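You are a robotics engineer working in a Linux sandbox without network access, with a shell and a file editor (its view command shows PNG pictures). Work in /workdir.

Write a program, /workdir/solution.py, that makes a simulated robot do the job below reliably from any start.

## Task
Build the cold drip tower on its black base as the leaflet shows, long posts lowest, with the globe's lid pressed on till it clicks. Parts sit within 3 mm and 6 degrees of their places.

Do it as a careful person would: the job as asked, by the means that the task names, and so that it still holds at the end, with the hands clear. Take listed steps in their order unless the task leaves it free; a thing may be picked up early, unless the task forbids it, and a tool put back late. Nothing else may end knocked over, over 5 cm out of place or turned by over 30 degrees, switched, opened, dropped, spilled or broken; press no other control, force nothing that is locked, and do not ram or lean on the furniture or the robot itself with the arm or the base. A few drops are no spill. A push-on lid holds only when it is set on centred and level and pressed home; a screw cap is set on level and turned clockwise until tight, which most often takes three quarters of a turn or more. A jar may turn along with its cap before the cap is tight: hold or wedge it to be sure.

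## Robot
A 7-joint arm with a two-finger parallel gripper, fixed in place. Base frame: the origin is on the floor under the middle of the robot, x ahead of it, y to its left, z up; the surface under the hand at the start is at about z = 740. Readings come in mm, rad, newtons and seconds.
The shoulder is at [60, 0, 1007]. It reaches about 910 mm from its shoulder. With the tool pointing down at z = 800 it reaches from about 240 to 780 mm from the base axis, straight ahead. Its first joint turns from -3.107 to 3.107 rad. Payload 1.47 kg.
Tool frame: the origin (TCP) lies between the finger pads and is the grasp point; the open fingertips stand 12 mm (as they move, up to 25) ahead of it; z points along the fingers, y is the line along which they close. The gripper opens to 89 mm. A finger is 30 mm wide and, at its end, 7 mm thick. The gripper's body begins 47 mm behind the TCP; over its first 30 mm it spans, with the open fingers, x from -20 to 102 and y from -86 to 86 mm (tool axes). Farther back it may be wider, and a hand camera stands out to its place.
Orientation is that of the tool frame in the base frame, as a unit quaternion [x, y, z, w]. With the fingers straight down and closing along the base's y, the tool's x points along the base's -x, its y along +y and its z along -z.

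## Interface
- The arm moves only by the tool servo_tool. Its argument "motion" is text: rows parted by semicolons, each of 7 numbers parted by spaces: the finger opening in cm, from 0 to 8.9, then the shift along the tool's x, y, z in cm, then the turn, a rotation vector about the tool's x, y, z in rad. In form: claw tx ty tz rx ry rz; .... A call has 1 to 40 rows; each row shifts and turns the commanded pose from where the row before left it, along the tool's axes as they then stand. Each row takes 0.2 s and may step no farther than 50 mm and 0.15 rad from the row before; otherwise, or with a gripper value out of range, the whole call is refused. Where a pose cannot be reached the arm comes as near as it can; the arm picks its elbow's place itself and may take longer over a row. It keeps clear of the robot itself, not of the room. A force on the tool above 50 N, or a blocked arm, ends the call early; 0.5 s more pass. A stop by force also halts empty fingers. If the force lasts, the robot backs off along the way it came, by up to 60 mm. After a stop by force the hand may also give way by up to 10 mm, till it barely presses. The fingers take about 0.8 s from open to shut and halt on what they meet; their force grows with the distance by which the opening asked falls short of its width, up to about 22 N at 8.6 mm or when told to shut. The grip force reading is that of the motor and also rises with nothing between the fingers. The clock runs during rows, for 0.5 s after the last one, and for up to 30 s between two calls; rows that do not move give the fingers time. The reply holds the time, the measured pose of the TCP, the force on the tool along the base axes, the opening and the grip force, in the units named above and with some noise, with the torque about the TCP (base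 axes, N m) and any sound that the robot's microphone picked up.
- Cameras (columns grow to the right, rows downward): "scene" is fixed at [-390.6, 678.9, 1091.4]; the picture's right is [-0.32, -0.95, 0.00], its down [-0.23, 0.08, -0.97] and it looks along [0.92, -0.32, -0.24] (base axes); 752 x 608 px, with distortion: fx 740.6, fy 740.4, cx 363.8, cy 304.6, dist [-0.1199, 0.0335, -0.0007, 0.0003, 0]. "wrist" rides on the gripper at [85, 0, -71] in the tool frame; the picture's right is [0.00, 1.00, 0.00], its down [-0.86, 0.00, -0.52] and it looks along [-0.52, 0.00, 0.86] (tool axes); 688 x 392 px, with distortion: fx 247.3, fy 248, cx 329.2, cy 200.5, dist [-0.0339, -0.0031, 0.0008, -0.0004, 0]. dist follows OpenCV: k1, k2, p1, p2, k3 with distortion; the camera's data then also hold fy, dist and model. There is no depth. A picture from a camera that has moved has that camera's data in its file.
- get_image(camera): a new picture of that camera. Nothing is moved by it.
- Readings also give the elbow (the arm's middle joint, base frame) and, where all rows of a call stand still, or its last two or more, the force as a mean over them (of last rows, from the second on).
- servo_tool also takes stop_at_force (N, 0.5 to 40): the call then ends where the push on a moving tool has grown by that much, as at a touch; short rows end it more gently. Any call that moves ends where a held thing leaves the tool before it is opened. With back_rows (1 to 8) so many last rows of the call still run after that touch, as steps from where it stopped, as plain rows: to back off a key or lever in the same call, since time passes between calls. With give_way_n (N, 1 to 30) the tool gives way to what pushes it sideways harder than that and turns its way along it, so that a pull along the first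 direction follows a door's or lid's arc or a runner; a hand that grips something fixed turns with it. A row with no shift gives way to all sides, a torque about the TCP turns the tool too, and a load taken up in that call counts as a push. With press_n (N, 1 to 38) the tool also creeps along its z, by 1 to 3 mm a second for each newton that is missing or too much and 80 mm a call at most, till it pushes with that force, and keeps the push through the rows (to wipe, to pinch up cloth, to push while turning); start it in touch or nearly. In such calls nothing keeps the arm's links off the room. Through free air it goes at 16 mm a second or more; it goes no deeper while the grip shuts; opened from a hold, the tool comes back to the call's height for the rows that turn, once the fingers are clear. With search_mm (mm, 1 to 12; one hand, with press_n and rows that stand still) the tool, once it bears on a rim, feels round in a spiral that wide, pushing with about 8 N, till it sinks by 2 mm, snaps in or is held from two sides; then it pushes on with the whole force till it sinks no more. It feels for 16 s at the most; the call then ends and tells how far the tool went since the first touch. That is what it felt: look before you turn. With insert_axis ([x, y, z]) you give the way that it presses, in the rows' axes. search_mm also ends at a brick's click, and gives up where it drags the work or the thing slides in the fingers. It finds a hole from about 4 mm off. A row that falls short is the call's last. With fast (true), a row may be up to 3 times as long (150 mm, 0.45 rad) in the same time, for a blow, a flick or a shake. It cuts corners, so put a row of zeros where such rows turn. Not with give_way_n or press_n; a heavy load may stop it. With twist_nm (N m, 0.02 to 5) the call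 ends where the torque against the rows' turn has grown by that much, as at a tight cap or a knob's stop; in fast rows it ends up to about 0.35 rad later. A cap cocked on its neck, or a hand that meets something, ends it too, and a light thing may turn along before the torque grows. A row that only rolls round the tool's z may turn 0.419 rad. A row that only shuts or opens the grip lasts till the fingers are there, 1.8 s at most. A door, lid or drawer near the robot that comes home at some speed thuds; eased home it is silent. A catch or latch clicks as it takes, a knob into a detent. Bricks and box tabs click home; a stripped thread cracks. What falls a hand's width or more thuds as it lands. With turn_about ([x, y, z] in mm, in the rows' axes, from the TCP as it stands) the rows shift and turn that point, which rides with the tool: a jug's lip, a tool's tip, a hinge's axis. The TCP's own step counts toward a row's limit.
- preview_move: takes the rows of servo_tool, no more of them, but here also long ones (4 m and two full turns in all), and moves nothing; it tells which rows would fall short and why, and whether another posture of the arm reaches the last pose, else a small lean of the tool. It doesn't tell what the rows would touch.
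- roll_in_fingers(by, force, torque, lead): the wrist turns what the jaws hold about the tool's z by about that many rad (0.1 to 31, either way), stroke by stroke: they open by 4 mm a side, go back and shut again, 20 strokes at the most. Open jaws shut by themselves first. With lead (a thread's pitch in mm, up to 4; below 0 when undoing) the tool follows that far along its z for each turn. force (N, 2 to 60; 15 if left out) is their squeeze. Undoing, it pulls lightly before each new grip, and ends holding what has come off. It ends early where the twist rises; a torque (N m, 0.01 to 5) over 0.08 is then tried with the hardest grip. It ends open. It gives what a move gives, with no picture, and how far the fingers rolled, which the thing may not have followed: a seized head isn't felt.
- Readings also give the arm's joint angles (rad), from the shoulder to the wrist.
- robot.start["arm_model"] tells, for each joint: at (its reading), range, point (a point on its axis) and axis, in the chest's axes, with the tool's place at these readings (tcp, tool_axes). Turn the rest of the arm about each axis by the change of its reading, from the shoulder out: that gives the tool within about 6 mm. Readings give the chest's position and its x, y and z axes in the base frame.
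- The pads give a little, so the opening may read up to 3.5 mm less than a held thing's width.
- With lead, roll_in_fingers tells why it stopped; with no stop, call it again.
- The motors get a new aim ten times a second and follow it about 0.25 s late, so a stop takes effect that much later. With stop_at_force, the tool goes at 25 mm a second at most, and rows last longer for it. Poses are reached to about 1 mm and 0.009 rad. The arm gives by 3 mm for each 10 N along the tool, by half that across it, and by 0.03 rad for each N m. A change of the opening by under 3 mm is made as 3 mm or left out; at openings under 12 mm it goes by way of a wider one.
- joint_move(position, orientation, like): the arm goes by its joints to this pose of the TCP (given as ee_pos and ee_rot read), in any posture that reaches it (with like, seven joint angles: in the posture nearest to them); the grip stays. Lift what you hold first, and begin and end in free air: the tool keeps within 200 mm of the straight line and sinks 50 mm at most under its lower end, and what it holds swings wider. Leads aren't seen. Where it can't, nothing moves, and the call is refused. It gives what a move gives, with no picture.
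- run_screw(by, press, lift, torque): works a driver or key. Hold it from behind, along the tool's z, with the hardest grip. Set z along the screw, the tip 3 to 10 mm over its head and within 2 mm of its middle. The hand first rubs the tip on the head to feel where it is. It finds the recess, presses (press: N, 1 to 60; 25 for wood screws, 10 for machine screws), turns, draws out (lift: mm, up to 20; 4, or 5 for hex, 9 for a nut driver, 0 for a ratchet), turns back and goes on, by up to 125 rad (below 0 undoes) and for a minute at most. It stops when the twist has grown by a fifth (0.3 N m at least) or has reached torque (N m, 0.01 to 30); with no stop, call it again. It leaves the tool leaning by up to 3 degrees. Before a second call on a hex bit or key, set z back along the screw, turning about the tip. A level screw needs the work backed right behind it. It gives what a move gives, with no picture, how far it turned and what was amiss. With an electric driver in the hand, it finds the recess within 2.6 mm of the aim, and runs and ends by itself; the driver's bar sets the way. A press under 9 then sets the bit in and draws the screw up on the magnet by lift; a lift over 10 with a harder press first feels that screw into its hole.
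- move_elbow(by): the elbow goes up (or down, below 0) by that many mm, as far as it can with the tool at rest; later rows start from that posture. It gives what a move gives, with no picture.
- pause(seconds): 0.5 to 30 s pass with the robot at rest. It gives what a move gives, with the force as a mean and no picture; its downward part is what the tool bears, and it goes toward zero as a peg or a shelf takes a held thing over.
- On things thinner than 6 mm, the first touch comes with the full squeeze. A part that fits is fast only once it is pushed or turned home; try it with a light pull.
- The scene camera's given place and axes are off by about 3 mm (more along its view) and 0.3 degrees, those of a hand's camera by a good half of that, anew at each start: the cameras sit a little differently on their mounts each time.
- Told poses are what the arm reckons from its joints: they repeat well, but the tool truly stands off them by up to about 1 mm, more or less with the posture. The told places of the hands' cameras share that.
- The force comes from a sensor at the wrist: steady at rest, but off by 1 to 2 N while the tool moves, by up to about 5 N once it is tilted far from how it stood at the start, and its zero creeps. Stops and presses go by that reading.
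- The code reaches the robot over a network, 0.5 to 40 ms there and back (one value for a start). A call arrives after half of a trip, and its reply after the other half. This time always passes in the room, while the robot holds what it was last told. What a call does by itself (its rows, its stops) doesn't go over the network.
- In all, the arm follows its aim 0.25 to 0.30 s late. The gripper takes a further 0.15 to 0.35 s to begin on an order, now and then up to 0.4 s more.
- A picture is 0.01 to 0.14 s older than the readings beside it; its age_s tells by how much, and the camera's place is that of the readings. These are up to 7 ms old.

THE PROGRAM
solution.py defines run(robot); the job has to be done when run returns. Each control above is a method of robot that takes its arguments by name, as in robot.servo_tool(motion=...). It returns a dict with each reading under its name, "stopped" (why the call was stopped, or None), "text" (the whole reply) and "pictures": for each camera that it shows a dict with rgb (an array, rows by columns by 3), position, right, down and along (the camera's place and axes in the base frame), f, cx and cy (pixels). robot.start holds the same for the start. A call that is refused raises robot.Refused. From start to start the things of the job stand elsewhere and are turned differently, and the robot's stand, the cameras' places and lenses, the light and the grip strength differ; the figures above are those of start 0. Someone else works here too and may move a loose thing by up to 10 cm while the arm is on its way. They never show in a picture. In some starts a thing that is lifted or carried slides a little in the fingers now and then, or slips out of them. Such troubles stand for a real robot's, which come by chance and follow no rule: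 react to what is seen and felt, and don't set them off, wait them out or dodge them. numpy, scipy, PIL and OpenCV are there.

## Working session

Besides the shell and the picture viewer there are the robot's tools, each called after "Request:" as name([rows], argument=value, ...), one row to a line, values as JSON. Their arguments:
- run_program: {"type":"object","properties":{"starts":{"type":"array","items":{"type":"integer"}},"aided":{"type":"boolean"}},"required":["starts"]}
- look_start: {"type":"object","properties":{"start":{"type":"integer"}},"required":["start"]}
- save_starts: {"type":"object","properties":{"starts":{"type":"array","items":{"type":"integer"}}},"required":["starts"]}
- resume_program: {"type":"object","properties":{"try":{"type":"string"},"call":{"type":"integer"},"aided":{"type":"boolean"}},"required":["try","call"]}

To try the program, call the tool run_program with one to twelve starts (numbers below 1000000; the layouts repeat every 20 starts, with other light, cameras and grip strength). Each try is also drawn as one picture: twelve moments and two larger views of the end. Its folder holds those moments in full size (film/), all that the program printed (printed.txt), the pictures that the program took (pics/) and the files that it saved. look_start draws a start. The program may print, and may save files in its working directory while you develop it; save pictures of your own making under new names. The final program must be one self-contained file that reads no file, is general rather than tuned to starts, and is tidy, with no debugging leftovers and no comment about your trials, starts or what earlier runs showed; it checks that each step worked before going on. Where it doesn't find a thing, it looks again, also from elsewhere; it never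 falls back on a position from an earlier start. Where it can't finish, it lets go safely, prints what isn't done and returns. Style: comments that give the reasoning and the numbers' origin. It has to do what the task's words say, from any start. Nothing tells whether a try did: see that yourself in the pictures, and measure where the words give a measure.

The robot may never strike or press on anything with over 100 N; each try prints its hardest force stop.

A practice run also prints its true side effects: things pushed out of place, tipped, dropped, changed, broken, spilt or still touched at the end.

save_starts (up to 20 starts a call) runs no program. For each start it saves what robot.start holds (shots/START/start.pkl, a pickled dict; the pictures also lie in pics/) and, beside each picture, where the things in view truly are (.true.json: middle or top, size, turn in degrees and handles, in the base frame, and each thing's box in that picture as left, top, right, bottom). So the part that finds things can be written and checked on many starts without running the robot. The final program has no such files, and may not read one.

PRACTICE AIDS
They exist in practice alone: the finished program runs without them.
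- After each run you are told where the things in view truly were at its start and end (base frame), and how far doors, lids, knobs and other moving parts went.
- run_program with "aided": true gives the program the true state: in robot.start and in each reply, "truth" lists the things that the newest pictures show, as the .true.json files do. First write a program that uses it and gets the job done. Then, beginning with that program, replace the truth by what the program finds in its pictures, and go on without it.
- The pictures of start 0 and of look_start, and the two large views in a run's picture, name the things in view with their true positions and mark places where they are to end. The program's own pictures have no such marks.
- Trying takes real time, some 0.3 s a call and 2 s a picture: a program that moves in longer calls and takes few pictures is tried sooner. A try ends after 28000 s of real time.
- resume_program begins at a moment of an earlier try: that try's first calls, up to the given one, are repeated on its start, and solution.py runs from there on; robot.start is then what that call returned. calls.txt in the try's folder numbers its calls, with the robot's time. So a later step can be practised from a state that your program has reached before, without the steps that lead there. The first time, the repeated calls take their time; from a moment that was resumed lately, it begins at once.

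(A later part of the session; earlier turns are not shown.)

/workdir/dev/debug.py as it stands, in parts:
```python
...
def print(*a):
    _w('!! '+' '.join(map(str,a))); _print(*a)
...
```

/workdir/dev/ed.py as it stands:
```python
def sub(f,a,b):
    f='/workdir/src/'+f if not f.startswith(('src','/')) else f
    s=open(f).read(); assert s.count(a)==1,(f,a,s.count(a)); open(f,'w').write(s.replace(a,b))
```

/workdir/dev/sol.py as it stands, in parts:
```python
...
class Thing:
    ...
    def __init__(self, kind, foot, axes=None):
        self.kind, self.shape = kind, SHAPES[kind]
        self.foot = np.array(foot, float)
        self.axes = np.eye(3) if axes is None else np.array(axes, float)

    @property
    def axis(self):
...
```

```bash
cd /workdir && cat dev/dropper.py; cat dev/debug.py; cat dev/mk.sh dev/final.sh; cat dev/mc.py; cat dev/t12.py
```

```text
# ======== practice harness: lets go of parts mid-carry to exercise the recovery
_P={'carafe':.2,'long post':.1,'short post':.15,'plate':.2,'cylinder':.25,'disc':.6,'spreader':.2,'globe':.3,'lid':.2,'rod':.6}
_rng=np.random.default_rng(); _done=set()
_travel=Job.travel
def _tr(job,tcp,tool,*a,**k):
    key=(len(job.tower),)
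    if job.held and key not in _done:
        _done.add(key)
        if _rng.random()<_P[job.held.kind]:
            spy=job.arm.robot; real=spy.servo_tool
            def servo(motion,**o):
                rows=[r.split() for r in motion.split(';')]
                n=int(_rng.integers(0,max(len(rows)-5,1))); rows=rows[:n+5]
                for r in rows[n:]: r[0]='%.3f'%min(job.arm.width/10+0.8,8.9)
                del spy.servo_tool
                out=dict(real(motion='; '.join(' '.join(r) for r in rows),**o)); out['stopped']='the held thing left the tool (harness)'
                _w('DROP %s at row %d tcp %s'%(job.held.kind,n,out['ee_pos'])); return out
            spy.servo_tool=servo
    return _travel(job,tcp,tool,*a,**k)
Job.travel=_tr


# ======== development wrapper
import pickle as _pk, time as _time
np.set_printoptions(precision=1, suppress=True, linewidth=200)
_N={'tower base':'base','small carafe':'carafe','long post':'long post','short post':'short post','tower plate':'plate','grounds cylinder':'cylinder','filter disc':'disc','drip spreader':'spreader','water globe':'globe','globe lid':'lid','drip valve rod':'rod'}
class _Spy:
    def __init__(s,r): s.r=r; s.start=r.start; s.Refused=r.Refused; s.n=0; s.truth=[]; s.pic=0
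    def __getattr__(s,name):
        def call(**k):
            out=getattr(s.r,name)(**k); s.n+=1
            _CALLS.append((s.n,name,{a:(b if a!='motion' else b.count(';')+1) for a,b in k.items()},{a:b for a,b in out.items() if a not in('pictures','truth','text')}))
            if name=='get_image':
                s.pic=s.n
                pic=dict(out['pictures'][k['camera']]); pic['jpg']=cv2.imencode('.jpg',pic.pop('rgb')[:,:,::-1].copy(),[cv2.IMWRITE_JPEG_QUALITY,95,cv2.IMWRITE_JPEG_SAMPLING_FACTOR,cv2.IMWRITE_JPEG_SAMPLING_FACTOR_444])[1]
                pic['camera']=k['camera']; pic['hand']=(out.get('ee_pos'),out.get('ee_rot'),out.get('width')); pic['truth']=out.get('truth'); _PICS[s.n]=pic
                if 'truth' in out: t=out['truth']; s.truth=t['things'] if isinstance(t,dict) else t
            else:
                if out.get('heard'): _w('    HEARD %d %s'%(s.n,out['heard']))
                if out.get('stopped') and 'as much as was asked' not in out['stopped']: _w('    STOP %d %s'%(s.n,out['stopped'][:150]))
            return out
        return call
_L=[]; _REC=[]; _PICS={}; _CALLS=[]
def _w(t): _L.append(t); open('log.txt','a').write(t+'\n')
def _err(job,thing):
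    c=[t for t in job.arm.robot.truth if _N.get(t['name'])==thing.kind]
    if not c: return ''
    mid=thing.middle+(6*UP if thing.kind=='base' else 0)
    t=min(c,key=lambda t:np.linalg.norm(mid-t['centre']))
    y=' yaw %.1f'%np.degrees(wrap(thing.yaw-np.radians(t['yaw']+90),np.radians(120))) if thing.kind in('base','plate') else ''
    return ' ERR%s tilt %.0f/%d%s'%(mid-t['centre'],np.degrees(thing.tilt),t['tilt'],y)
def _log(job,tag,thing=None,view=None,trial=None,quiet=False,**k):
    if quiet: return
    if tag=='found': k['at']=thing.middle
    if tag=='plan': k['cam']=job.arm.camera.offset[:3]; k['t']=job.arm.reply['clock']; k['cpu']=_time.process_time()
    txt=' '.join('%s %s'%(a,('%.2f'%b if isinstance(b,float) else b)) for a,b in k.items())
    if view is not None: txt+=_err(job,thing)+(' TRIAL'+_err(job,trial) if trial else '')
    if tag in('touch','search','press','gripped'): txt+=' F%s w%.1f'%(np.array(job.arm.reply['wrist_force']),job.arm.width)
    _w('%s%d %s %s %s'%('' if tag=='plan' else '  ',job.arm.robot.n,tag,thing.kind if thing else '',txt))
    if view is not None:
        dump=lambda t:(t.kind,t.foot.copy(),t.axes.copy())
        _REC.append(dict(tag=tag,pic=job.arm.robot.pic,thing=dump(thing),things=[dump(t) for t in job.things()],held=job.held and dump(job.held),hand=(job.arm.tcp,job.arm.tool,job.arm.width),offset=job.arm.camera.offset,wood=job.arm.camera.wood,truth=job.arm.robot.truth))
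Job.log=_log
_run=run; _print=print
def print(*a):
    _w('!! '+' '.join(map(str,a))); _print(*a)
def run(robot):
    t0=_time.time()
    try: _run(_Spy(robot))
    finally: _pk.dump((_REC,_PICS,_CALLS),open('rec.pkl','wb')); _w('real time %.0f cpu %.0f'%(_time.time()-t0,_time.process_time()))
#!/bin/sh
cd /workdir; cat src/[0-9]*.py > dev/sol.py; cat dev/sol.py dev/debug.py > solution.py; python3 -c "import ast;ast.parse(open('solution.py').read())"
#!/bin/sh
cd /workdir; python3 - <<'PY'
import glob,re,ast
s=''.join(open(f).read() for f in sorted(glob.glob('src/[0-9]*.py')))
s=s.replace("\n    def log(self, *args, **kwargs):\n        pass\n","")
s=''.join(l for l in s.splitlines(True) if not l.lstrip().startswith('self.log('))
assert 'self.log' not in s and 'truth' not in s.replace('feel the truth','')
ast.parse(s); open('solution.py','w').write(s); print(len(s.splitlines()),'lines')
PY
# Monte Carlo: a part dropped at a random place on its way; can the planner get it onto the tower?
from t12 import *
import copy,collections,re
TILTS={'carafe':[106,106,0],'long post':[90],'short post':[90],'plate':[0],'cylinder':[70,70,90],'disc':[0,119],'spreader':[0],'lid':[0],'globe':[20,59],'rod':[86]}
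def states(n):
    """scene before each step, with the part that goes there"""
    f='/tmp/mc_%d.pkl'%n
    dump=lambda ts:[(t.kind,t.foot.copy(),t.axes.copy()) for t in ts]
    import os
    if not os.path.exists(f):
        sc=scene_of(W[n]); out=[]
        while len(sc.tower)<len(STEPS):
            thing,stance,place=sc.next_move(); sc.loose.remove(thing)
            if place: sc.loose.append(place); sc.set_aside.append(thing.kind); sc.foreseen=False
            else: out.append((dump([thing]),dump(sc.loose),dump(sc.tower))); sc.tower.append(goal_on(sc.tower))
        pickle.dump(out,open(f,'wb'))
    return pickle.load(open(f,'rb'))
def dropped(n,step,seed):
    rng=np.random.default_rng(seed); sc=scene_of(W[n]); (t,),loose,tower=states(n)[step]
    t=Thing(*t); sc.loose=[Thing(*x) for x in loose]; sc.tower=[Thing(*x) for x in tower]; sc.foreseen=True
    for _ in range(300):
        p=t.foot+rng.random()*(sc.tower[0].foot-t.foot)+rng.normal(size=3)*60; tilt=rng.choice(TILTS[t.kind])
        x=Thing(t.kind,[0,0,0],turn(np.radians(tilt)*level(rng.random()*6.283))@turn_z(rng.random()*6.283)); x.foot+=p-x.middle
        pts=x.place(x.shape.skin(4)); x.foot[2]+=BENCH-pts[:,2].min()
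        for lift in (0,10.5) if t.kind.endswith('post') or t.kind=='rod' else (0,):
            y=x.copy(lift)
            if lift and not any(o.kind=='post stand' and flat_gap(o.foot,y.middle)<38 for o in sc.furniture): continue
            pts=y.place(y.shape.skin(4))
            if min(o.distance(pts).min() for o in sc.things())>0.2: sc.loose.append(y); return sc,y,tilt,lift
    return None,None,None,None
def solve(sc):
    n0=len(sc.tower); out=[]
    for _ in range(7):
        thing,stance,place=sc.next_move()
        if stance is None:
            p=plan_shove(thing,sc.things(thing))
            if not p: return False,out+['NO %s'%thing.kind]
            thing.foot+=.9*(p[2]-p[0]); out.append('shove'); continue
        sc.loose.remove(thing)
        if place is None:
            out.append('%.1f'%stance.cost); sc.tower.append(goal_on(sc.tower))
            if not any(t.tilt>0.1 and t.kind==thing.kind for t in sc.loose) : return True,out
        else:
            out.append('aside %s %.1f tilt %.0f'%(thing.kind,stance.cost,np.degrees(place.tilt))); sc.set_aside.append(thing.kind); sc.foreseen=False
            sc.loose.append(Thing(place.kind,np.r_[place.middle[:2],BENCH]) if 0.1<place.tilt<0.87 else place)
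    return False,out
if __name__=='__main__':
    stat=collections.defaultdict(list); pat=sys.argv[1]; reps=int(sys.argv[2])
    for n in [n for n in sorted(W) if n!=12 and n%2==int(sys.argv[3])]:
        for step in range(15):
            kind=STEPS[step+1][0]
            if not re.search(pat,kind): continue
            for r in range(reps):
                sc,y,tilt,lift=dropped(n,step,n*1000+step*10+r)
                if sc is None: continue
                t0=time.time(); ok,out=solve(sc); stat[kind,tilt,lift].append((ok,sum('aside' in o for o in out),max([float(x) for o in out for x in re.findall(r'\d+\.\d',o)] or [0])))
                if not ok or 'shove' in out or '-v' in sys.argv: print(n,step,r,kind,tilt,lift,'r %.0f tower %.0f'%(flat_gap(y.middle,SHOULDER),flat_gap(y.middle,sc.tower[0].foot)),ok,out,'%.0fs'%(time.time()-t0),flush=True)
    for k,v in sorted(stat.items()): print(k,sum(x[0] for x in v),'/',len(v),'asides %.1f'%np.mean([x[1] for x in v]),'worst',sorted(x[2] for x in v)[-5:])
from tv import *
import time
W=pickle.load(open('/workdir/dev/worlds.pkl','rb'))
def scene_of(w):
    sc=Scene(); parts=[Thing(*p) for p in w['parts']]
    sc.furniture=[Thing(*p) for p in w['furn']]
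    sc.tower=[p for p in parts if p.kind=='base']; sc.loose=[p for p in parts if p.kind!='base']
    for p in sc.loose:
        if p.kind=='rod' or p.kind.endswith('post'): sc.furniture.append(Thing(p.kind.split()[-1]+' stand',np.r_[p.foot[:2],BENCH]))
    free=ndimage.distance_transform_edt(w['bench']&(round_mean(w['wood'],8)>0.6))*CELL
    sc.bare=np.dstack([w['grid'],free])[::4,::4].reshape(-1,4)
    return sc
if __name__=='__main__':
  for n in [int(a) for a in sys.argv[1:]] or sorted(W):
    sc=scene_of(W[n]); out=[]; t0=time.time()
    try:
        while len(sc.tower)<len(STEPS):
            thing,stance,place=sc.next_move()
            sc.loose.remove(thing)
            if place: sc.loose.append(place); sc.set_aside.append(thing.kind); sc.foreseen=False; out.append('ASIDE(%s %.1f -> %s)'%(thing.kind,stance.cost,np.round(to_polar(place.foot,DOWN)[:2]*[1,57]-[0,57*to_polar(sc.tower[0].foot,DOWN)[1]])))
            else: sc.tower.append(goal_on(sc.tower)); out.append('%s %.1f'%(thing.kind[:3],stance.cost) if stance.cost>1.5 else '.')
    except Trouble as e: out.append('TROUBLE %s'%e)
    print(n,'%.0fs'%(time.time()-t0),' '.join(out),flush=True)
```

```bash
cd /workdir && python3 - <<'E'
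import sys; sys.path.insert(0,'dev')
from ed import sub
sub('src/10_parts.py','''        self.axes = np.eye(3) if axes is None else np.array(axes, float)
''','''        self.axes = np.eye(3) if axes is None else np.array(axes, float)
        self.views, self.score = [], 0.0   # the pictures that it was found in, and how well they speak for it
''')
E
cat src/[0-9]*.py > dev/sol.py; cd dev; (timeout 550 python3 t12.py > /tmp/t12.out 2>&1 &); head -30 t2.py; timeout 550 python3 mc.py 'short post|rod' 1 0 2>&1 | tail -30; cat /tmp/t12.out
```

```text
from tv import *
import time
KIT=['base','carafe']+['long post','short post']*3+['plate']*2+['cylinder','disc','spreader','globe','lid','rod']
ims=[]
for d in [runs()[int(a)] for a in sys.argv[1:]] or runs():
    S=shots(d)[:8]; V=mkviews([s['pic'] for s in S]); TT=alltruth(S); t0=time.time()
    b=[t for t in TT if t['name']=='tower base'][0]['centre']
    grid=bench_map(b,640); bench=find_bench(V,grid); L=find_leaflets(V,grid,bench); t1=time.time()
    allowed=bench.copy()
    for l in L:
        q=(grid-l.foot)@turn_z(l.yaw); allowed&=~((abs(q[...,0])<230)&(q[...,1]>0))
    F=find_parts(['base','plate','plate'],V,grid,allowed,L); fit([(f,freedom(3,0,0,.05)) for f in F],V,F,mount=freedom(1.2,2.5,.003,.003)); F+=find_parts([k for k in KIT if k not in('base','plate')],V,grid,allowed,L+F); t2=time.time(); R=find_rack(V,grid,allowed)
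    out=[]
    for t in TT:
        c=[f for f in F if f.kind==NAMES[t['name']]]
        if not c: out.append('MISSING '+t['name']); continue
        f=min(c,key=lambda f:flat_gap(f.middle,t['centre'])); p=f.place(f.shape.skin(3)); mid=(p.min(0)+p.max(0))/2; e=mid-t['centre']; e[2]=(p[:,2].min()-t['foot_top_z'][0])*(t['tilt']<5)
        ye=np.degrees(wrap(f.yaw-np.radians(t['yaw']+90),np.radians(120))) if f.kind in('base','plate') else 0
        if np.linalg.norm(e)>4.5 or abs(np.degrees(f.tilt)-t['tilt'])>3 or abs(ye)>1.5 or f.score<0.45: out.append(f"{f.kind} e{e} tilt {np.degrees(f.tilt):.0f}/{t['tilt']} yaw {ye:.1f} s{f.score:.2f}")
    print(d[-3:],'%.1f %.1f %.1f'%(t1-t0,t2-t1,time.time()-t2),len(L),'rack',len(R),out,' '.join('%s %.2f'%(f.kind[:3],f.score) for f in F if f.kind in('cylinder','globe','carafe','disc','rod')))
    ims.append(cv2.resize(draw(V[5],F+L+R,sc=2),None,fx=.5,fy=.5,interpolation=cv2.INTER_AREA))
mont(ims[:8],2,'/tmp/v/a.png')
4 14 0 rod 86 0 r 679 tower 152 True ['shove', 'aside rod 6.8 tilt 86', '5.4'] 13s
('rod', np.int64(86), 0) 9 / 9 asides 0.8 worst [5.0, 5.1, 5.1, 5.8, 6.8]
('short post', np.int64(90), 0) 24 / 24 asides 0.6 worst [5.7, 5.7, 6.0, 6.2, 6.3]
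('short post', np.int64(90), 10.5) 3 / 3 asides 0.3 worst [4.7, 4.9, 5.1]
0 10s . . . . . . dis 3.1 spr 1.8 . . . . . lid 1.6 .
1 10s . . . . pla 1.6 . dis 3.0 spr 2.4 . . . . . lid 1.6 .
2 10s car 1.6 . . . . . dis 3.1 spr 1.6 . . . . . lid 1.8 rod 1.7
3 11s . . . . . . dis 3.1 spr 1.7 . . . . glo 1.7 lid 2.1 .
4 17s ASIDE(disc 3.5 -> [563. -29.]) . . . . . . dis 3.0 spr 1.7 . . . . . lid 1.6 rod 1.7
5 11s . . . . . . dis 3.2 spr 1.9 . . . . . lid 1.7 .
6 11s . . . . . . dis 3.1 spr 2.3 . . . . . lid 2.0 .
7 16s ASIDE(disc 5.9 -> [508.  -8.]) . . . . . . dis 3.0 spr 1.8 . . . . . lid 2.0 rod 2.5
8 11s . . . . . . dis 3.5 spr 1.7 . . . . . lid 4.9 .
9 11s . . . . . . dis 3.4 spr 1.8 . . . . . lid 1.7 .
10 11s . . . . . . dis 3.1 spr 1.7 . . . . . lid 1.6 .
11 16s ASIDE(globe 0.5 -> [644. -16.]) . . . . . . dis 4.4 spr 1.6 . . . . . lid 1.6 .
```

```bash
cd /workdir && cat /tmp/t12.out | tail -9; sed -i "s/^_P=.*/_P={'carafe':.08,'long post':.1,'short post':.18,'plate':.15,'cylinder':.08,'disc':.1,'spreader':.08,'globe':.08,'lid':.08,'rod':.35}/" dev/dropper.py && sh dev/mk.sh && cat dev/dropper.py >> solution.py && python3 dev/lint.py dev/sol.py | grep -v "unused local"; python3 -c "
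import importlib.util,sys
s=importlib.util.spec_from_file_location('s','solution.py'); m=importlib.util.module_from_spec(s); s.loader.exec_module(m); print('ok',m._P)"
```

```text
8 11s . . . . . . dis 3.5 spr 1.7 . . . . . lid 4.9 .
9 11s . . . . . . dis 3.4 spr 1.8 . . . . . lid 1.7 .
10 11s . . . . . . dis 3.1 spr 1.7 . . . . . lid 1.6 .
11 16s ASIDE(globe 0.5 -> [644. -16.]) . . . . . . dis 4.4 spr 1.6 . . . . . lid 1.6 .
Traceback (most recent call last):
  File "/workdir/dev/t12.py", line 19, in <module>
    sc.loose.remove(thing)
    ~~~~~~~~~~~~~~~^^^^^^^
ValueError: list.remove(x): x not in list
unused globals []
unused methods []
unread attrs set()
long [2009]
ok {'carafe': 0.08, 'long post': 0.1, 'short post': 0.18, 'plate': 0.15, 'cylinder': 0.08, 'disc': 0.1, 'spreader': 0.08, 'globe': 0.08, 'lid': 0.08, 'rod': 0.35}
```

Request:
run_program(starts=[280,281,283,284,286,287,288,291,292,297,298,299], aided=true)

```text
start 280: the program ran to its end; ended at 473 s after 181 calls; force stops 0; side effects: none; picture: runs/024_start280/film.png
truly, at the start (base frame, mm): tower base middle [493.0, 339.0, 754.0], turned 66.0 degrees; small carafe middle [784.0, 105.0, 777.0], turned -47.0 degrees; long post middle [114.0, 545.0, 809.0], turned -45.0 degrees; long post middle [156.0, 588.0, 809.0], turned -45.0 degrees; long post middle [199.0, 630.0, 809.0], turned -45.0 degrees; tower plate middle [223.0, 389.0, 746.0], turned 11.0 degrees; short post middle [156.0, 503.0, 791.0], turned -45.0 degrees; short post middle [199.0, 545.0, 791.0], turned -45.0 degrees; short post middle [241.0, 588.0, 791.0], turned -45.0 degrees; tower plate middle [381.0, 544.0, 746.0], turned -108.0 degrees; grounds cylinder middle [314.0, 227.0, 777.0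], turned -146.0 degrees; filter disc middle [678.0, 7.0, 757.0], turned 58.0 degrees; drip spreader middle [716.0, 277.0, 748.0], turned -22.0 degrees; water globe middle [672.0, 167.0, 788.0], turned -107.0 degrees; drip valve rod middle [711.0, 67.0, 794.0], turned -45.0 degrees; globe lid middle [572.0, 18.0, 749.0], turned 157.0 degrees
truly, at the end (base frame, mm): tower base middle [493.0, 339.0, 754.0], turned 66.0 degrees; small carafe middle [494.0, 340.0, 793.0], turned 4.0 degrees; long post middle [114.0, 545.0, 809.0], turned -45.0 degrees; long post middle [156.0, 588.0, 809.0], turned -45.0 degrees; long post middle [199.0, 630.0, 809.0], turned -45.0 degrees; tower plate middle [223.0, 389.0, 746.0], turned 11.0 degrees; short post middle [156.0, 503.0, 791.0], turned -45.0 degrees; short post middle [199.0, 545.0, 791.0], turned -45.0 degrees; short post middle [241.0, 588.0, 791.0], turned -45.0 degrees; tower plate middle [381.0, 544.0, 746.0], turned -108.0 degrees; grounds cylinder middle [314.0, 227.0, 777.0], turned -146.0 degrees; filter disc middle [678.0, 7.0, 757.0], turned 58.0 degrees; drip spreader middle [716.0, 277.0, 748.0], turned -22.0 degrees; water globe middle [672.0, 167.0, 788.0], turned -107.0 degrees; drip valve rod middle [711.0, 67.0, 794.0], turned -45.0 degrees; globe lid middle [572.0, 18.0, 749.0], turned 157.0 degrees
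Setback: the carafe slipped out of the fingers while on the way
Setback: the fingers shut to 51 mm at the carafe
Setback: the fingers shut to 53 mm at the carafe
Setback: the fingers shut to 52 mm at the carafe
Setback: the fingers shut to 51 mm at the carafe
Setback: the fingers shut to 52 mm at the carafe
Setback: the fingers shut to 52 mm at the carafe
Setback: the fingers shut to 52 mm at the carafe
Setback: the fingers shut to 49 mm at the carafe
Not done. Not on the tower: carafe, long post, long post, long post, plate, cylinder, disc, spreader, short post, short post, short post, plate, globe, lid, rod. The lid has not clicked.

start 281: the program ran to its end; ended at 798 s after 429 calls; force stops 0; side effects: tower needle is still touched; picture: runs/024_start281/film.png
truly, at the start (base frame, mm): tower base middle [381.0, 323.0, 754.0], turned -21.0 degrees; small carafe middle [645.0, 200.0, 777.0], turned 82.0 degrees; long post middle [78.0, 581.0, 809.0], turned -45.0 degrees; long post middle [121.0, 623.0, 809.0], turned -45.0 degrees; long post middle [163.0, 665.0, 809.0], turned -45.0 degrees; tower plate middle [168.0, 421.0, 746.0], turned 44.0 degrees; short post middle [121.0, 538.0, 791.0], turned -45.0 degrees; short post middle [163.0, 581.0, 791.0], turned -45.0 degrees; short post middle [206.0, 623.0, 791.0], turned -45.0 degrees; tower plate middle [383.0, 657.0, 746.0], turned -25.0 degrees; grounds cylinder middle [555.0, 411.0, 777.0], turned 48.0 degrees; filter disc middle [539.0, 55.0, 757.0], turned 60.0 degrees; drip spreader middle [732.0, 128.0, 748.0], turned -49.0 degrees; water globe middle [580.0, 291.0, 801.0], turned -45.0 degrees; drip valve rod middle [675.0, 103.0, 794.0], turned -45.0 degrees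; globe lid middle [478.0, 116.0, 749.0], turned 21.0 degrees
truly, at the end (base frame, mm): tower base middle [381.0, 323.0, 754.0], turned -21.0 degrees; small carafe middle [381.0, 324.0, 793.0], turned 112.0 degrees; long post middle [401.0, 375.0, 815.0], turned -86.0 degrees; long post middle [327.0, 315.0, 815.0], turned -76.0 degrees; long post middle [417.0, 281.0, 816.0], turned -86.0 degrees; tower plate middle [381.0, 324.0, 940.0], turned -21.0 degrees; short post middle [417.0, 281.0, 905.0], turned -156.0 degrees; short post middle [401.0, 376.0, 905.0], turned -75.0 degrees; short post middle [327.0, 315.0, 905.0], turned -96.0 degrees; tower plate middle [381.0, 323.0, 858.0], turned -141.0 degrees; grounds cylinder middle [381.0, 323.0, 873.0], turned 57.0 degrees; filter disc middle [382.0, 324.0, 884.0], turned 129.0 degrees; drip spreader middle [381.0, 324.0, 912.0], turned 10.0 degrees; water globe middle [381.0, 323.0, 973.0], turned -26.0 degrees; drip valve rod middle [121.0, 172.0, 746.0], turned -70.0 degrees; globe lid middle [381.0, 323.0, 1023.0], turned 50.0 degrees
Setback: the plate slipped out of the fingers while on the way
Setback: the rod slipped out of the fingers while on the way
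Setback: the rod slipped out of the fingers while on the way
Setback: no rod is to be seen
Setback: no rod is to be seen
Setback: no rod is to be seen
Setback: no rod is to be seen
Setback: no rod is to be seen
Setback: no rod is to be seen
Setback: no rod is to be seen
Not done. Not on the tower: rod.

start 283: the program ran to its end; ended at 982 s after 483 calls; force stops 0; side effects: tower lid on the floor; picture: runs/024_start283/film.png
truly, at the start (base frame, mm): tower base middle [408.0, 207.0, 754.0], turned -170.0 degrees; small carafe middle [792.0, 85.0, 777.0], turned 23.0 degrees; long post middle [149.0, 510.0, 809.0], turned -45.0 degrees; long post middle [192.0, 552.0, 809.0], turned -45.0 degrees; long post middle [234.0, 595.0, 809.0], turned -45.0 degrees; tower plate middle [291.0, 398.0, 746.0], turned 32.0 degrees; short post middle [192.0, 467.0, 791.0], turned -45.0 degrees; short post middle [234.0, 510.0, 791.0], turned -45.0 degrees; short post middle [276.0, 552.0, 791.0], turned -45.0 degrees; tower plate middle [483.0, 470.0, 746.0], turned 54.0 degrees; grounds cylinder middle [557.0, 294.0, 777.0], turned -103.0 degrees; filter disc middle [500.0, 74.0, 757.0], turned -117.0 degrees; drip spreader middle [588.0, -53.0, 748.0], turned 85.0 degrees; water globe middle [655.0, 54.0, 778.0], turned -31.0 degrees; drip valve rod middle [746.0, 32.0, 794.0], turned -45.0 degrees; globe lid middle [768.0, -24.0, 749.0], turned -120.0 degrees
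truly, at the end (base frame, mm): tower base middle [408.0, 207.0, 754.0], turned -170.0 degrees; small carafe middle [408.0, 208.0, 793.0], turned 5.0 degrees; long post middle [451.0, 243.0, 815.0], turned -95.0 degrees; long post middle [356.0, 226.0, 815.0], turned -105.0 degrees; long post middle [418.0, 153.0, 816.0], turned -95.0 degrees; tower plate middle [408.0, 208.0, 940.0], turned -50.0 degrees; short post middle [451.0, 243.0, 905.0], turned -85.0 degrees; short post middle [356.0, 227.0, 905.0], turned -115.0 degrees; short post middle [417.0, 153.0, 905.0], turned -35.0 degrees; tower plate middle [408.0, 207.0, 858.0], turned 70.0 degrees; grounds cylinder middle [408.0, 208.0, 873.0], turned -103.0 degrees; filter disc middle [408.0, 207.0, 884.0], turned -7.0 degrees; drip spreader middle [408.0, 208.0, 912.0], turned -176.0 degrees; water globe middle [407.0, 207.0, 973.0], turned -4.0 degrees; drip valve rod middle [746.0, 32.0, 794.0], turned -45.0 degrees; globe lid middle [387.0, -277.0, 9.0], turned -109.0 degrees
Setback: the carafe was not where it had been seen
Setback: the disc slipped out of the fingers while on the way
Setback: the globe did not go into its place
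Setback: the lid slipped out of the fingers while on the way
Setback: no lid is to be seen
Setback: no lid is to be seen
Setback: no lid is to be seen
Setback: no lid is to be seen
Setback: no lid is to be seen
Setback: no lid is to be seen
Setback: no lid is to be seen
Setback: no lid is to be seen
Not done. Not on the tower: lid, rod. The lid has not clicked.

start 284: the program ran to its end; ended at 1235 s after 657 calls; force stops 0; side effects: none; picture: runs/024_start284/film.png
truly, at the start (base frame, mm): tower base middle [534.0, 232.0, 754.0], turned -60.0 degrees; small carafe middle [823.0, -110.0, 777.0], turned 65.0 degrees; long post middle [184.0, 475.0, 809.0], turned -45.0 degrees; long post middle [227.0, 517.0, 809.0], turned -45.0 degrees; long post middle [269.0, 559.0, 809.0], turned -45.0 degrees; tower plate middle [362.0, 338.0, 746.0], turned -47.0 degrees; short post middle [227.0, 432.0, 791.0], turned -45.0 degrees; short post middle [269.0, 475.0, 791.0], turned -45.0 degrees; short post middle [312.0, 517.0, 791.0], turned -45.0 degrees; tower plate middle [511.0, 553.0, 746.0], turned 7.0 degrees; grounds cylinder middle [623.0, 121.0, 783.0], turned -45.0 degrees; filter disc middle [864.0, 5.0, 757.0], turned 174.0 degrees; drip spreader middle [457.0, 107.0, 748.0], turned -138.0 degrees; water globe middle [607.0, 405.0, 788.0], turned -76.0 degrees; drip valve rod middle [782.0, -3.0, 794.0], turned -45.0 degrees; globe lid middle [530.0, 19.0, 749.0], turned 156.0 degrees
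truly, at the end (base frame, mm): tower base middle [534.0, 232.0, 754.0], turned -60.0 degrees; small carafe middle [534.0, 233.0, 793.0], turned 54.0 degrees; long post middle [583.0, 259.0, 815.0], turned -94.0 degrees; long post middle [487.0, 260.0, 815.0], turned -66.0 degrees; long post middle [534.0, 177.0, 815.0], turned -106.0 degrees; tower plate middle [535.0, 232.0, 940.0], turned -60.0 degrees; short post middle [487.0, 260.0, 905.0], turned -35.0 degrees; short post middle [583.0, 259.0, 905.0], turned -90.0 degrees; short post middle [535.0, 177.0, 905.0], turned -36.0 degrees; tower plate middle [535.0, 232.0, 858.0], turned -60.0 degrees; grounds cylinder middle [535.0, 232.0, 873.0], turned -67.0 degrees; filter disc middle [536.0, 232.0, 884.0], turned -165.0 degrees; drip spreader middle [536.0, 232.0, 912.0], turned -119.0 degrees; water globe middle [535.0, 232.0, 973.0], turned -66.0 degrees; drip valve rod middle [782.0, -3.0, 794.0], turned -45.0 degrees; globe lid middle [535.0, 232.0, 1030.0], turned 12.0 degrees
Setback: the cylinder slipped out of the fingers while on the way
Setback: the short post slipped out of the fingers while on the way
Setback: the lid slipped out of the fingers while on the way
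Setback: the lid slid 8 mm in the fingers
Setback: the fingers shut to 47 mm at the lid
Setback: the lid slipped out of the fingers while lifting it
Setback: the lid did not click
Setback: the lid is not in its seat
Setback: the lid did not click
Setback: the lid did not click
Setback: the lid did not click
Setback: the lid is not in its seat
Setback: the lid did not click
Setback: the lid is not in its seat
Setback: the lid did not click
Not done. Not on the tower: rod. The lid has not clicked.

start 286: the program ran to its end; ended at 974 s after 496 calls; force stops 0; side effects: none; picture: runs/024_start286/film.png
truly, at the start (base frame, mm): tower base middle [526.0, -2.0, 754.0], turned -94.0 degrees; small carafe middle [589.0, -257.0, 777.0], turned 106.0 degrees; long post middle [466.0, 405.0, 809.0], turned -90.0 degrees; long post middle [526.0, 405.0, 809.0], turned -90.0 degrees; long post middle [586.0, 405.0, 809.0], turned -90.0 degrees; tower plate middle [456.0, 218.0, 746.0], turned -72.0 degrees; short post middle [466.0, 345.0, 791.0], turned -90.0 degrees; short post middle [526.0, 345.0, 791.0], turned -90.0 degrees; short post middle [586.0, 345.0, 791.0], turned -90.0 degrees; tower plate middle [725.0, 179.0, 746.0], turned -17.0 degrees; grounds cylinder middle [665.0, -49.0, 777.0], turned -94.0 degrees; filter disc middle [481.0, -336.0, 757.0], turned -127.0 degrees; drip spreader middle [650.0, -434.0, 748.0], turned 100.0 degrees; water globe middle [349.0, -165.0, 788.0], turned -37.0 degrees; drip valve rod middle [550.0, -355.0, 794.0], turned -90.0 degrees; globe lid middle [376.0, -16.0, 749.0], turned 27.0 degrees
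truly, at the end (base frame, mm): tower base middle [526.0, -2.0, 754.0], turned -94.0 degrees; small carafe middle [526.0, -2.0, 793.0], turned 16.0 degrees; long post middle [502.0, 48.0, 816.0], turned -120.0 degrees; long post middle [495.0, -47.0, 815.0], turned -144.0 degrees; tower plate middle [499.0, 56.0, 881.0], turned -153.0 degrees; short post middle [581.0, -6.0, 905.0], turned -131.0 degrees; short post middle [497.0, 56.0, 906.0], turned 177.0 degrees; short post middle [495.0, -47.0, 905.0], turned -96.0 degrees; tower plate middle [526.0, -2.0, 858.0], turned -94.0 degrees; grounds cylinder middle [527.0, -2.0, 873.0], turned -97.0 degrees; filter disc middle [527.0, -3.0, 885.0], turned -91.0 degrees; drip spreader middle [527.0, -3.0, 912.0], turned 123.0 degrees; water globe middle [349.0, -165.0, 788.0], turned -37.0 degrees; drip valve rod middle [550.0, -355.0, 794.0], turned -90.0 degrees; globe lid middle [376.0, -16.0, 749.0], turned 27.0 degrees
Setback: the carafe slipped out of the fingers while on the way
Setback: the long post slipped out of the fingers while on the way
Setback: the plate slipped out of the fingers while on the way
Setback: the short post slipped out of the fingers while on the way
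Setback: the short post slipped out of the fingers while on the way
Setback: the plate slipped out of the fingers while on the way
Setback: no plate is to be seen
Setback: no plate is to be seen
Setback: no plate is to be seen
Setback: no plate is to be seen
Setback: no plate is to be seen
Setback: no plate is to be seen
Setback: no plate is to be seen
Setback: no plate is to be seen
Not done. Not on the tower: plate, globe, lid, rod. The lid has not clicked.

start 287: the program ran to its end; ended at 668 s after 354 calls; force stops 0; side effects: none; picture: runs/024_start287/film.png
truly, at the start (base frame, mm): tower base middle [553.0, 434.0, 754.0], turned -6.0 degrees; small carafe middle [665.0, 192.0, 777.0], turned 22.0 degrees; long post middle [184.0, 616.0, 809.0], turned -45.0 degrees; long post middle [227.0, 658.0, 809.0], turned -45.0 degrees; long post middle [269.0, 701.0, 809.0], turned -45.0 degrees; tower plate middle [260.0, 451.0, 746.0], turned -43.0 degrees; short post middle [227.0, 574.0, 791.0], turned -45.0 degrees; short post middle [269.0, 616.0, 791.0], turned -45.0 degrees; short post middle [312.0, 658.0, 791.0], turned -45.0 degrees; tower plate middle [401.0, 601.0, 746.0], turned 41.0 degrees; grounds cylinder middle [372.0, 370.0, 777.0], turned -137.0 degrees; filter disc middle [824.0, 180.0, 757.0], turned 95.0 degrees; drip spreader middle [510.0, 186.0, 748.0], turned 84.0 degrees; water globe middle [687.0, 326.0, 801.0], turned -45.0 degrees; drip valve rod middle [781.0, 138.0, 794.0], turned -45.0 degrees; globe lid middle [581.0, 107.0, 749.0], turned -73.0 degrees
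truly, at the end (base frame, mm): tower base middle [553.0, 434.0, 754.0], turned -6.0 degrees; small carafe middle [554.0, 435.0, 793.0], turned 36.0 degrees; long post middle [559.0, 489.0, 815.0], turned -81.0 degrees; long post middle [503.0, 412.0, 815.0], turned -51.0 degrees; long post middle [598.0, 402.0, 815.0], turned -111.0 degrees; tower plate middle [554.0, 435.0, 940.0], turned -6.0 degrees; short post middle [598.0, 402.0, 905.0], turned -101.0 degrees; short post middle [559.0, 490.0, 905.0], turned -61.0 degrees; short post middle [503.0, 412.0, 905.0], turned -93.0 degrees; tower plate middle [554.0, 434.0, 858.0], turned -6.0 degrees; grounds cylinder middle [553.0, 435.0, 873.0], turned -143.0 degrees; filter disc middle [554.0, 436.0, 884.0], turned -131.0 degrees; drip spreader middle [553.0, 435.0, 912.0], turned 58.0 degrees; water globe middle [554.0, 435.0, 973.0], turned -31.0 degrees; drip valve rod middle [554.0, 436.0, 1000.0], turned 9.0 degrees; globe lid middle [554.0, 435.0, 1023.0], turned 17.0 degrees
Setback: the short post slipped out of the fingers while on the way
The tower is built.

start 288: the program ran to its end; ended at 786 s after 403 calls; force stops 0; side effects: none; picture: runs/024_start288/film.png
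truly, at the start (base frame, mm): tower base middle [358.0, 355.0, 754.0], turned -42.0 degrees; small carafe middle [479.0, 55.0, 777.0], turned -87.0 degrees; long post middle [43.0, 616.0, 809.0], turned -45.0 degrees; long post middle [85.0, 658.0, 809.0], turned -45.0 degrees; long post middle [128.0, 701.0, 809.0], turned -45.0 degrees; tower plate middle [140.0, 422.0, 746.0], turned -6.0 degrees; short post middle [85.0, 573.0, 791.0], turned -45.0 degrees; short post middle [128.0, 616.0, 791.0], turned -45.0 degrees; short post middle [170.0, 658.0, 791.0], turned -45.0 degrees; tower plate middle [297.0, 583.0, 746.0], turned 153.0 degrees; grounds cylinder middle [555.0, 154.0, 777.0], turned 151.0 degrees; filter disc middle [419.0, 223.0, 757.0], turned 124.0 degrees; drip spreader middle [589.0, 1.0, 748.0], turned -76.0 degrees; water globe middle [658.0, 265.0, 788.0], turned -157.0 degrees; drip valve rod middle [640.0, 138.0, 794.0], turned -45.0 degrees; globe lid middle [503.0, 516.0, 749.0], turned -57.0 degrees
truly, at the end (base frame, mm): tower base middle [358.0, 355.0, 754.0], turned -42.0 degrees; small carafe middle [358.0, 355.0, 793.0], turned -59.0 degrees; long post middle [395.0, 396.0, 815.0], turned -86.0 degrees; long post middle [304.0, 366.0, 816.0], turned 48.0 degrees; long post middle [375.0, 303.0, 815.0], turned -87.0 degrees; tower plate middle [358.0, 355.0, 940.0], turned -42.0 degrees; short post middle [395.0, 397.0, 905.0], turned -87.0 degrees; short post middle [304.0, 366.0, 905.0], turned -115.0 degrees; short post middle [376.0, 303.0, 905.0], turned -46.0 degrees; tower plate middle [358.0, 355.0, 858.0], turned 78.0 degrees; grounds cylinder middle [358.0, 355.0, 873.0], turned 180.0 degrees; filter disc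 middle [359.0, 356.0, 884.0], turned 128.0 degrees; drip spreader middle [359.0, 356.0, 912.0], turned 41.0 degrees; water globe middle [358.0, 356.0, 973.0], turned -129.0 degrees; drip valve rod middle [358.0, 356.0, 1000.0], turned -7.0 degrees; globe lid middle [358.0, 356.0, 1023.0], turned -110.0 degrees
Setback: the long post slipped out of the fingers while on the way
Setback: the spreader slipped out of the fingers while on the way
Setback: the short post slipped out of the fingers while on the way
Setback: the short post slid 22 mm in the fingers
The tower is built.

start 291: the program ran to its end; ended at 803 s after 427 calls; force stops 0; side effects: tower lid on the floor; picture: runs/024_start291/film.png
truly, at the start (base frame, mm): tower base middle [376.0, 337.0, 754.0], turned 9.0 degrees; small carafe middle [585.0, 159.0, 777.0], turned 145.0 degrees; long post middle [114.0, 616.0, 809.0], turned -45.0 degrees; long post middle [156.0, 658.0, 809.0], turned -45.0 degrees; long post middle [199.0, 701.0, 809.0], turned -45.0 degrees; tower plate middle [215.0, 475.0, 746.0], turned -37.0 degrees; short post middle [156.0, 573.0, 791.0], turned -45.0 degrees; short post middle [199.0, 616.0, 791.0], turned -45.0 degrees; short post middle [241.0, 658.0, 791.0], turned -45.0 degrees; tower plate middle [494.0, 570.0, 746.0], turned 133.0 degrees; grounds cylinder middle [715.0, 261.0, 777.0], turned -17.0 degrees; filter disc middle [590.0, 388.0, 757.0], turned 5.0 degrees; drip spreader middle [715.0, 14.0, 748.0], turned -168.0 degrees; water globe middle [484.0, 505.0, 800.0], turned 86.0 degrees; drip valve rod middle [711.0, 138.0, 794.0], turned -45.0 degrees; globe lid middle [413.0, 150.0, 749.0], turned 145.0 degrees
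truly, at the end (base frame, mm): tower base middle [376.0, 337.0, 754.0], turned 9.0 degrees; small carafe middle [376.0, 337.0, 793.0], turned 164.0 degrees; long post middle [368.0, 391.0, 816.0], turned -76.0 degrees; long post middle [332.0, 302.0, 816.0], turned -57.0 degrees; long post middle [427.0, 316.0, 816.0], turned -116.0 degrees; tower plate middle [376.0, 337.0, 940.0], turned -111.0 degrees; short post middle [368.0, 392.0, 905.0], turned -47.0 degrees; short post middle [333.0, 302.0, 905.0], turned -76.0 degrees; short post middle [428.0, 316.0, 905.0], turned -117.0 degrees; tower plate middle [376.0, 337.0, 858.0], turned 128.0 degrees; grounds cylinder middle [376.0, 337.0, 873.0], turned 12.0 degrees; filter disc middle [377.0, 338.0, 885.0], turned -84.0 degrees; drip spreader middle [376.0, 338.0, 912.0], turned -120.0 degrees; water globe middle [375.0, 337.0, 973.0], turned 85.0 degrees; drip valve rod middle [711.0, 138.0, 794.0], turned -45.0 degrees; globe lid middle [231.0, -502.0, 9.0], turned -4.0 degrees
Setback: the disc did not go into its place
Setback: the lid slipped out of the fingers while on the way
Setback: there is no way to take the lid
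Setback: no lid is to be seen
Setback: no lid is to be seen
Setback: no lid is to be seen
Setback: no lid is to be seen
Setback: no lid is to be seen
Setback: no lid is to be seen
Setback: no lid is to be seen
Not done. Not on the tower: lid, rod. The lid has not clicked.

start 292: the program ran to its end; ended at 658 s after 348 calls; force stops 0; side effects: none; picture: runs/024_start292/film.png
truly, at the start (base frame, mm): tower base middle [420.0, 305.0, 754.0], turned 158.0 degrees; small carafe middle [535.0, 162.0, 777.0], turned -55.0 degrees; long post middle [149.0, 581.0, 809.0], turned -45.0 degrees; long post middle [192.0, 623.0, 809.0], turned -45.0 degrees; long post middle [234.0, 665.0, 809.0], turned -45.0 degrees; tower plate middle [300.0, 479.0, 746.0], turned 142.0 degrees; short post middle [192.0, 538.0, 791.0], turned -45.0 degrees; short post middle [234.0, 581.0, 791.0], turned -45.0 degrees; short post middle [276.0, 623.0, 791.0], turned -45.0 degrees; tower plate middle [511.0, 580.0, 746.0], turned -64.0 degrees; grounds cylinder middle [806.0, 20.0, 777.0], turned -77.0 degrees; filter disc middle [652.0, -10.0, 757.0], turned -146.0 degrees; drip spreader middle [625.0, 87.0, 748.0], turned -37.0 degrees; water globe middle [629.0, 82.0, 790.0], turned -141.0 degrees; drip valve rod middle [746.0, 103.0, 794.0], turned -45.0 degrees; globe lid middle [562.0, 19.0, 749.0], turned 138.0 degrees
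truly, at the end (base frame, mm): tower base middle [420.0, 305.0, 754.0], turned 158.0 degrees; small carafe middle [421.0, 305.0, 793.0], turned -37.0 degrees; long post middle [475.0, 313.0, 815.0], turned -87.0 degrees; long post middle [386.0, 348.0, 816.0], turned -86.0 degrees; long post middle [400.0, 253.0, 815.0], turned -106.0 degrees; tower plate middle [420.0, 305.0, 940.0], turned 159.0 degrees; short post middle [476.0, 313.0, 905.0], turned -130.0 degrees; short post middle [385.0, 348.0, 905.0], turned -6.0 degrees; short post middle [400.0, 253.0, 905.0], turned -66.0 degrees; tower plate middle [420.0, 305.0, 858.0], turned -81.0 degrees; grounds cylinder middle [420.0, 305.0, 873.0], turned -38.0 degrees; filter disc middle [421.0, 305.0, 884.0], turned -118.0 degrees; drip spreader middle [420.0, 305.0, 912.0], turned -8.0 degrees; water globe middle [421.0, 306.0, 973.0], turned -90.0 degrees; drip valve rod middle [421.0, 306.0, 1000.0], turned -16.0 degrees; globe lid middle [421.0, 306.0, 1023.0], turned 175.0 degrees
Setback: the short post slipped out of the fingers while on the way
The tower is built.

start 297: the program ran to its end; ended at 540 s after 272 calls; force stops 0; side effects: none; picture: runs/024_start297/film.png
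truly, at the start (base frame, mm): tower base middle [538.0, 377.0, 754.0], turned -122.0 degrees; small carafe middle [833.0, 30.0, 777.0], turned 52.0 degrees; long post middle [184.0, 545.0, 809.0], turned -45.0 degrees; long post middle [227.0, 588.0, 809.0], turned -45.0 degrees; long post middle [269.0, 630.0, 809.0], turned -45.0 degrees; tower plate middle [310.0, 326.0, 746.0], turned -32.0 degrees; short post middle [227.0, 503.0, 791.0], turned -45.0 degrees; short post middle [269.0, 545.0, 791.0], turned -45.0 degrees; short post middle [312.0, 588.0, 791.0], turned -45.0 degrees; tower plate middle [453.0, 576.0, 746.0], turned -35.0 degrees; grounds cylinder middle [424.0, 219.0, 777.0], turned -9.0 degrees; filter disc middle [634.0, -41.0, 757.0], turned 65.0 degrees; drip spreader middle [719.0, 180.0, 748.0], turned 8.0 degrees; water globe middle [771.0, 327.0, 778.0], turned 147.0 degrees; drip valve rod middle [782.0, 67.0, 794.0], turned -45.0 degrees; globe lid middle [542.0, 124.0, 749.0], turned 131.0 degrees
truly, at the end (base frame, mm): tower base middle [538.0, 377.0, 754.0], turned -122.0 degrees; small carafe middle [537.0, 377.0, 793.0], turned 130.0 degrees; long post middle [540.0, 433.0, 816.0], turned -76.0 degrees; long post middle [489.0, 352.0, 816.0], turned -97.0 degrees; long post middle [585.0, 348.0, 816.0], turned -107.0 degrees; tower plate middle [611.0, 666.0, 746.0], turned -8.0 degrees; short post middle [227.0, 503.0, 791.0], turned -45.0 degrees; short post middle [269.0, 545.0, 791.0], turned -45.0 degrees; short post middle [312.0, 588.0, 791.0], turned -45.0 degrees; tower plate middle [537.0, 385.0, 881.0], turned -119.0 degrees; grounds cylinder middle [424.0, 219.0, 777.0], turned -9.0 degrees; filter disc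 middle [634.0, -41.0, 757.0], turned 65.0 degrees; drip spreader middle [719.0, 180.0, 748.0], turned 8.0 degrees; water globe middle [47.0, 556.0, 778.0], turned 110.0 degrees; drip valve rod middle [782.0, 67.0, 794.0], turned -45.0 degrees; globe lid middle [542.0, 124.0, 749.0], turned 131.0 degrees
Setback: while backing off: stopped in row 2: the arm was blocked (arm near the robot's body); the commanded pose is now the measured one
Setback: the long post slipped out of the fingers while on the way
Setback: the plate slipped out of the fingers while on the way
Setback: the plate did not go into its place
Setback: while lining it up: the arm fell short
Setback: while on the way: the arm fell short
Setback: while lining it up: the arm fell short
Setback: while on the way: the arm fell short
Setback: while lining it up: the arm fell short
Setback: while on the way: the arm fell short
Setback: while lining it up: the arm fell short
Not done. Not on the tower: plate, cylinder, disc, spreader, short post, short post, short post, plate, globe, lid, rod. The lid has not clicked.

start 298: the program ran to its end; ended at 795 s after 398 calls; force stops 0; side effects: none; picture: runs/024_start298/film.png
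truly, at the start (base frame, mm): tower base middle [608.0, 215.0, 754.0], turned 80.0 degrees; small carafe middle [760.0, -18.0, 777.0], turned 138.0 degrees; long post middle [255.0, 404.0, 809.0], turned -45.0 degrees; long post middle [298.0, 446.0, 809.0], turned -45.0 degrees; long post middle [340.0, 489.0, 809.0], turned -45.0 degrees; tower plate middle [423.0, 321.0, 746.0], turned -131.0 degrees; short post middle [298.0, 361.0, 791.0], turned -45.0 degrees; short post middle [340.0, 404.0, 791.0], turned -45.0 degrees; short post middle [382.0, 446.0, 791.0], turned -45.0 degrees; tower plate middle [565.0, 503.0, 746.0], turned 36.0 degrees; grounds cylinder middle [907.0, -163.0, 777.0], turned 30.0 degrees; filter disc middle [703.0, -136.0, 757.0], turned 105.0 degrees; drip spreader middle [651.0, -206.0, 748.0], turned -170.0 degrees; water globe middle [757.0, 114.0, 801.0], turned -45.0 degrees; drip valve rod middle [852.0, -74.0, 794.0], turned -45.0 degrees; globe lid middle [481.0, 112.0, 749.0], turned -172.0 degrees
truly, at the end (base frame, mm): tower base middle [608.0, 215.0, 754.0], turned 80.0 degrees; small carafe middle [609.0, 215.0, 793.0], turned 156.0 degrees; long post middle [644.0, 258.0, 816.0], turned -85.0 degrees; long post middle [554.0, 225.0, 815.0], turned -89.0 degrees; long post middle [627.0, 163.0, 815.0], turned -85.0 degrees; tower plate middle [609.0, 216.0, 940.0], turned -160.0 degrees; short post middle [628.0, 163.0, 905.0], turned -154.0 degrees; short post middle [644.0, 258.0, 905.0], turned -75.0 degrees; short post middle [554.0, 224.0, 905.0], turned -85.0 degrees; tower plate middle [608.0, 215.0, 858.0], turned -40.0 degrees; grounds cylinder middle [609.0, 215.0, 873.0], turned 70.0 degrees; filter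 disc middle [610.0, 216.0, 884.0], turned 124.0 degrees; drip spreader middle [609.0, 215.0, 912.0], turned -157.0 degrees; water globe middle [609.0, 216.0, 973.0], turned -62.0 degrees; drip valve rod middle [609.0, 217.0, 1000.0], turned -14.0 degrees; globe lid middle [609.0, 216.0, 1023.0], turned 128.0 degrees
Setback: the carafe was not where it had been seen
Setback: the long post slid 18 mm in the fingers
Setback: the long post slipped out of the fingers while on the way
Setback: the spreader slipped out of the fingers while on the way
Setback: the short post was not where it had been seen
The tower is built.

start 299: the program ran to its end; ended at 418 s after 213 calls; force stops 0; side effects: tower long1 on the floor; picture: runs/024_start299/film.png
truly, at the start (base frame, mm): tower base middle [440.0, 119.0, 754.0], turned -53.0 degrees; small carafe middle [612.0, -33.0, 777.0], turned -59.0 degrees; long post middle [184.0, 475.0, 809.0], turned -45.0 degrees; long post middle [227.0, 517.0, 809.0], turned -45.0 degrees; long post middle [269.0, 559.0, 809.0], turned -45.0 degrees; tower plate middle [302.0, 282.0, 746.0], turned -116.0 degrees; short post middle [227.0, 432.0, 791.0], turned -45.0 degrees; short post middle [269.0, 475.0, 791.0], turned -45.0 degrees; short post middle [312.0, 517.0, 791.0], turned -45.0 degrees; tower plate middle [498.0, 483.0, 746.0], turned 131.0 degrees; grounds cylinder middle [666.0, 61.0, 777.0], turned 25.0 degrees; filter disc middle [564.0, 43.0, 757.0], turned 160.0 degrees; drip spreader middle [506.0, 269.0, 748.0], turned -124.0 degrees; water globe middle [840.0, -44.0, 788.0], turned 63.0 degrees; drip valve rod middle [782.0, -3.0, 794.0], turned -45.0 degrees; globe lid middle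 [608.0, 317.0, 749.0], turned -107.0 degrees
truly, at the end (base frame, mm): tower base middle [440.0, 119.0, 754.0], turned -53.0 degrees; small carafe middle [441.0, 119.0, 793.0], turned -41.0 degrees; long post middle [484.0, 152.0, 815.0], turned -108.0 degrees; long post middle [404.0, -65.0, 9.0], turned 139.0 degrees; long post middle [389.0, 140.0, 815.0], turned -98.0 degrees; tower plate middle [302.0, 282.0, 746.0], turned -116.0 degrees; short post middle [227.0, 432.0, 791.0], turned -45.0 degrees; short post middle [269.0, 475.0, 791.0], turned -45.0 degrees; short post middle [312.0, 517.0, 791.0], turned -45.0 degrees; tower plate middle [498.0, 483.0, 746.0], turned 131.0 degrees; grounds cylinder middle [666.0, 61.0, 777.0], turned 25.0 degrees; filter disc middle [564.0, 43.0, 757.0], turned 160.0 degrees; drip spreader middle [506.0, 269.0, 748.0], turned -124.0 degrees; water globe middle [840.0, -44.0, 788.0], turned 63.0 degrees; drip valve rod middle [782.0, -3.0, 794.0], turned -45.0 degrees; globe lid middle [608.0, 317.0, 749.0], turned -107.0 degrees
Setback: the long post slipped out of the fingers while on the way
Setback: the long post was not where it had been seen
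Setback: no long post is to be seen
Setback: no long post is to be seen
Setback: no long post is to be seen
Setback: no long post is to be seen
Setback: no long post is to be seen
Setback: no long post is to be seen
Setback: no long post is to be seen
Setback: no long post is to be seen
Setback: no long post is to be seen
Not done. Not on the tower: long post, plate, cylinder, disc, spreader, short post, short post, short post, plate, globe, lid, rod. The lid has not clicked.
```

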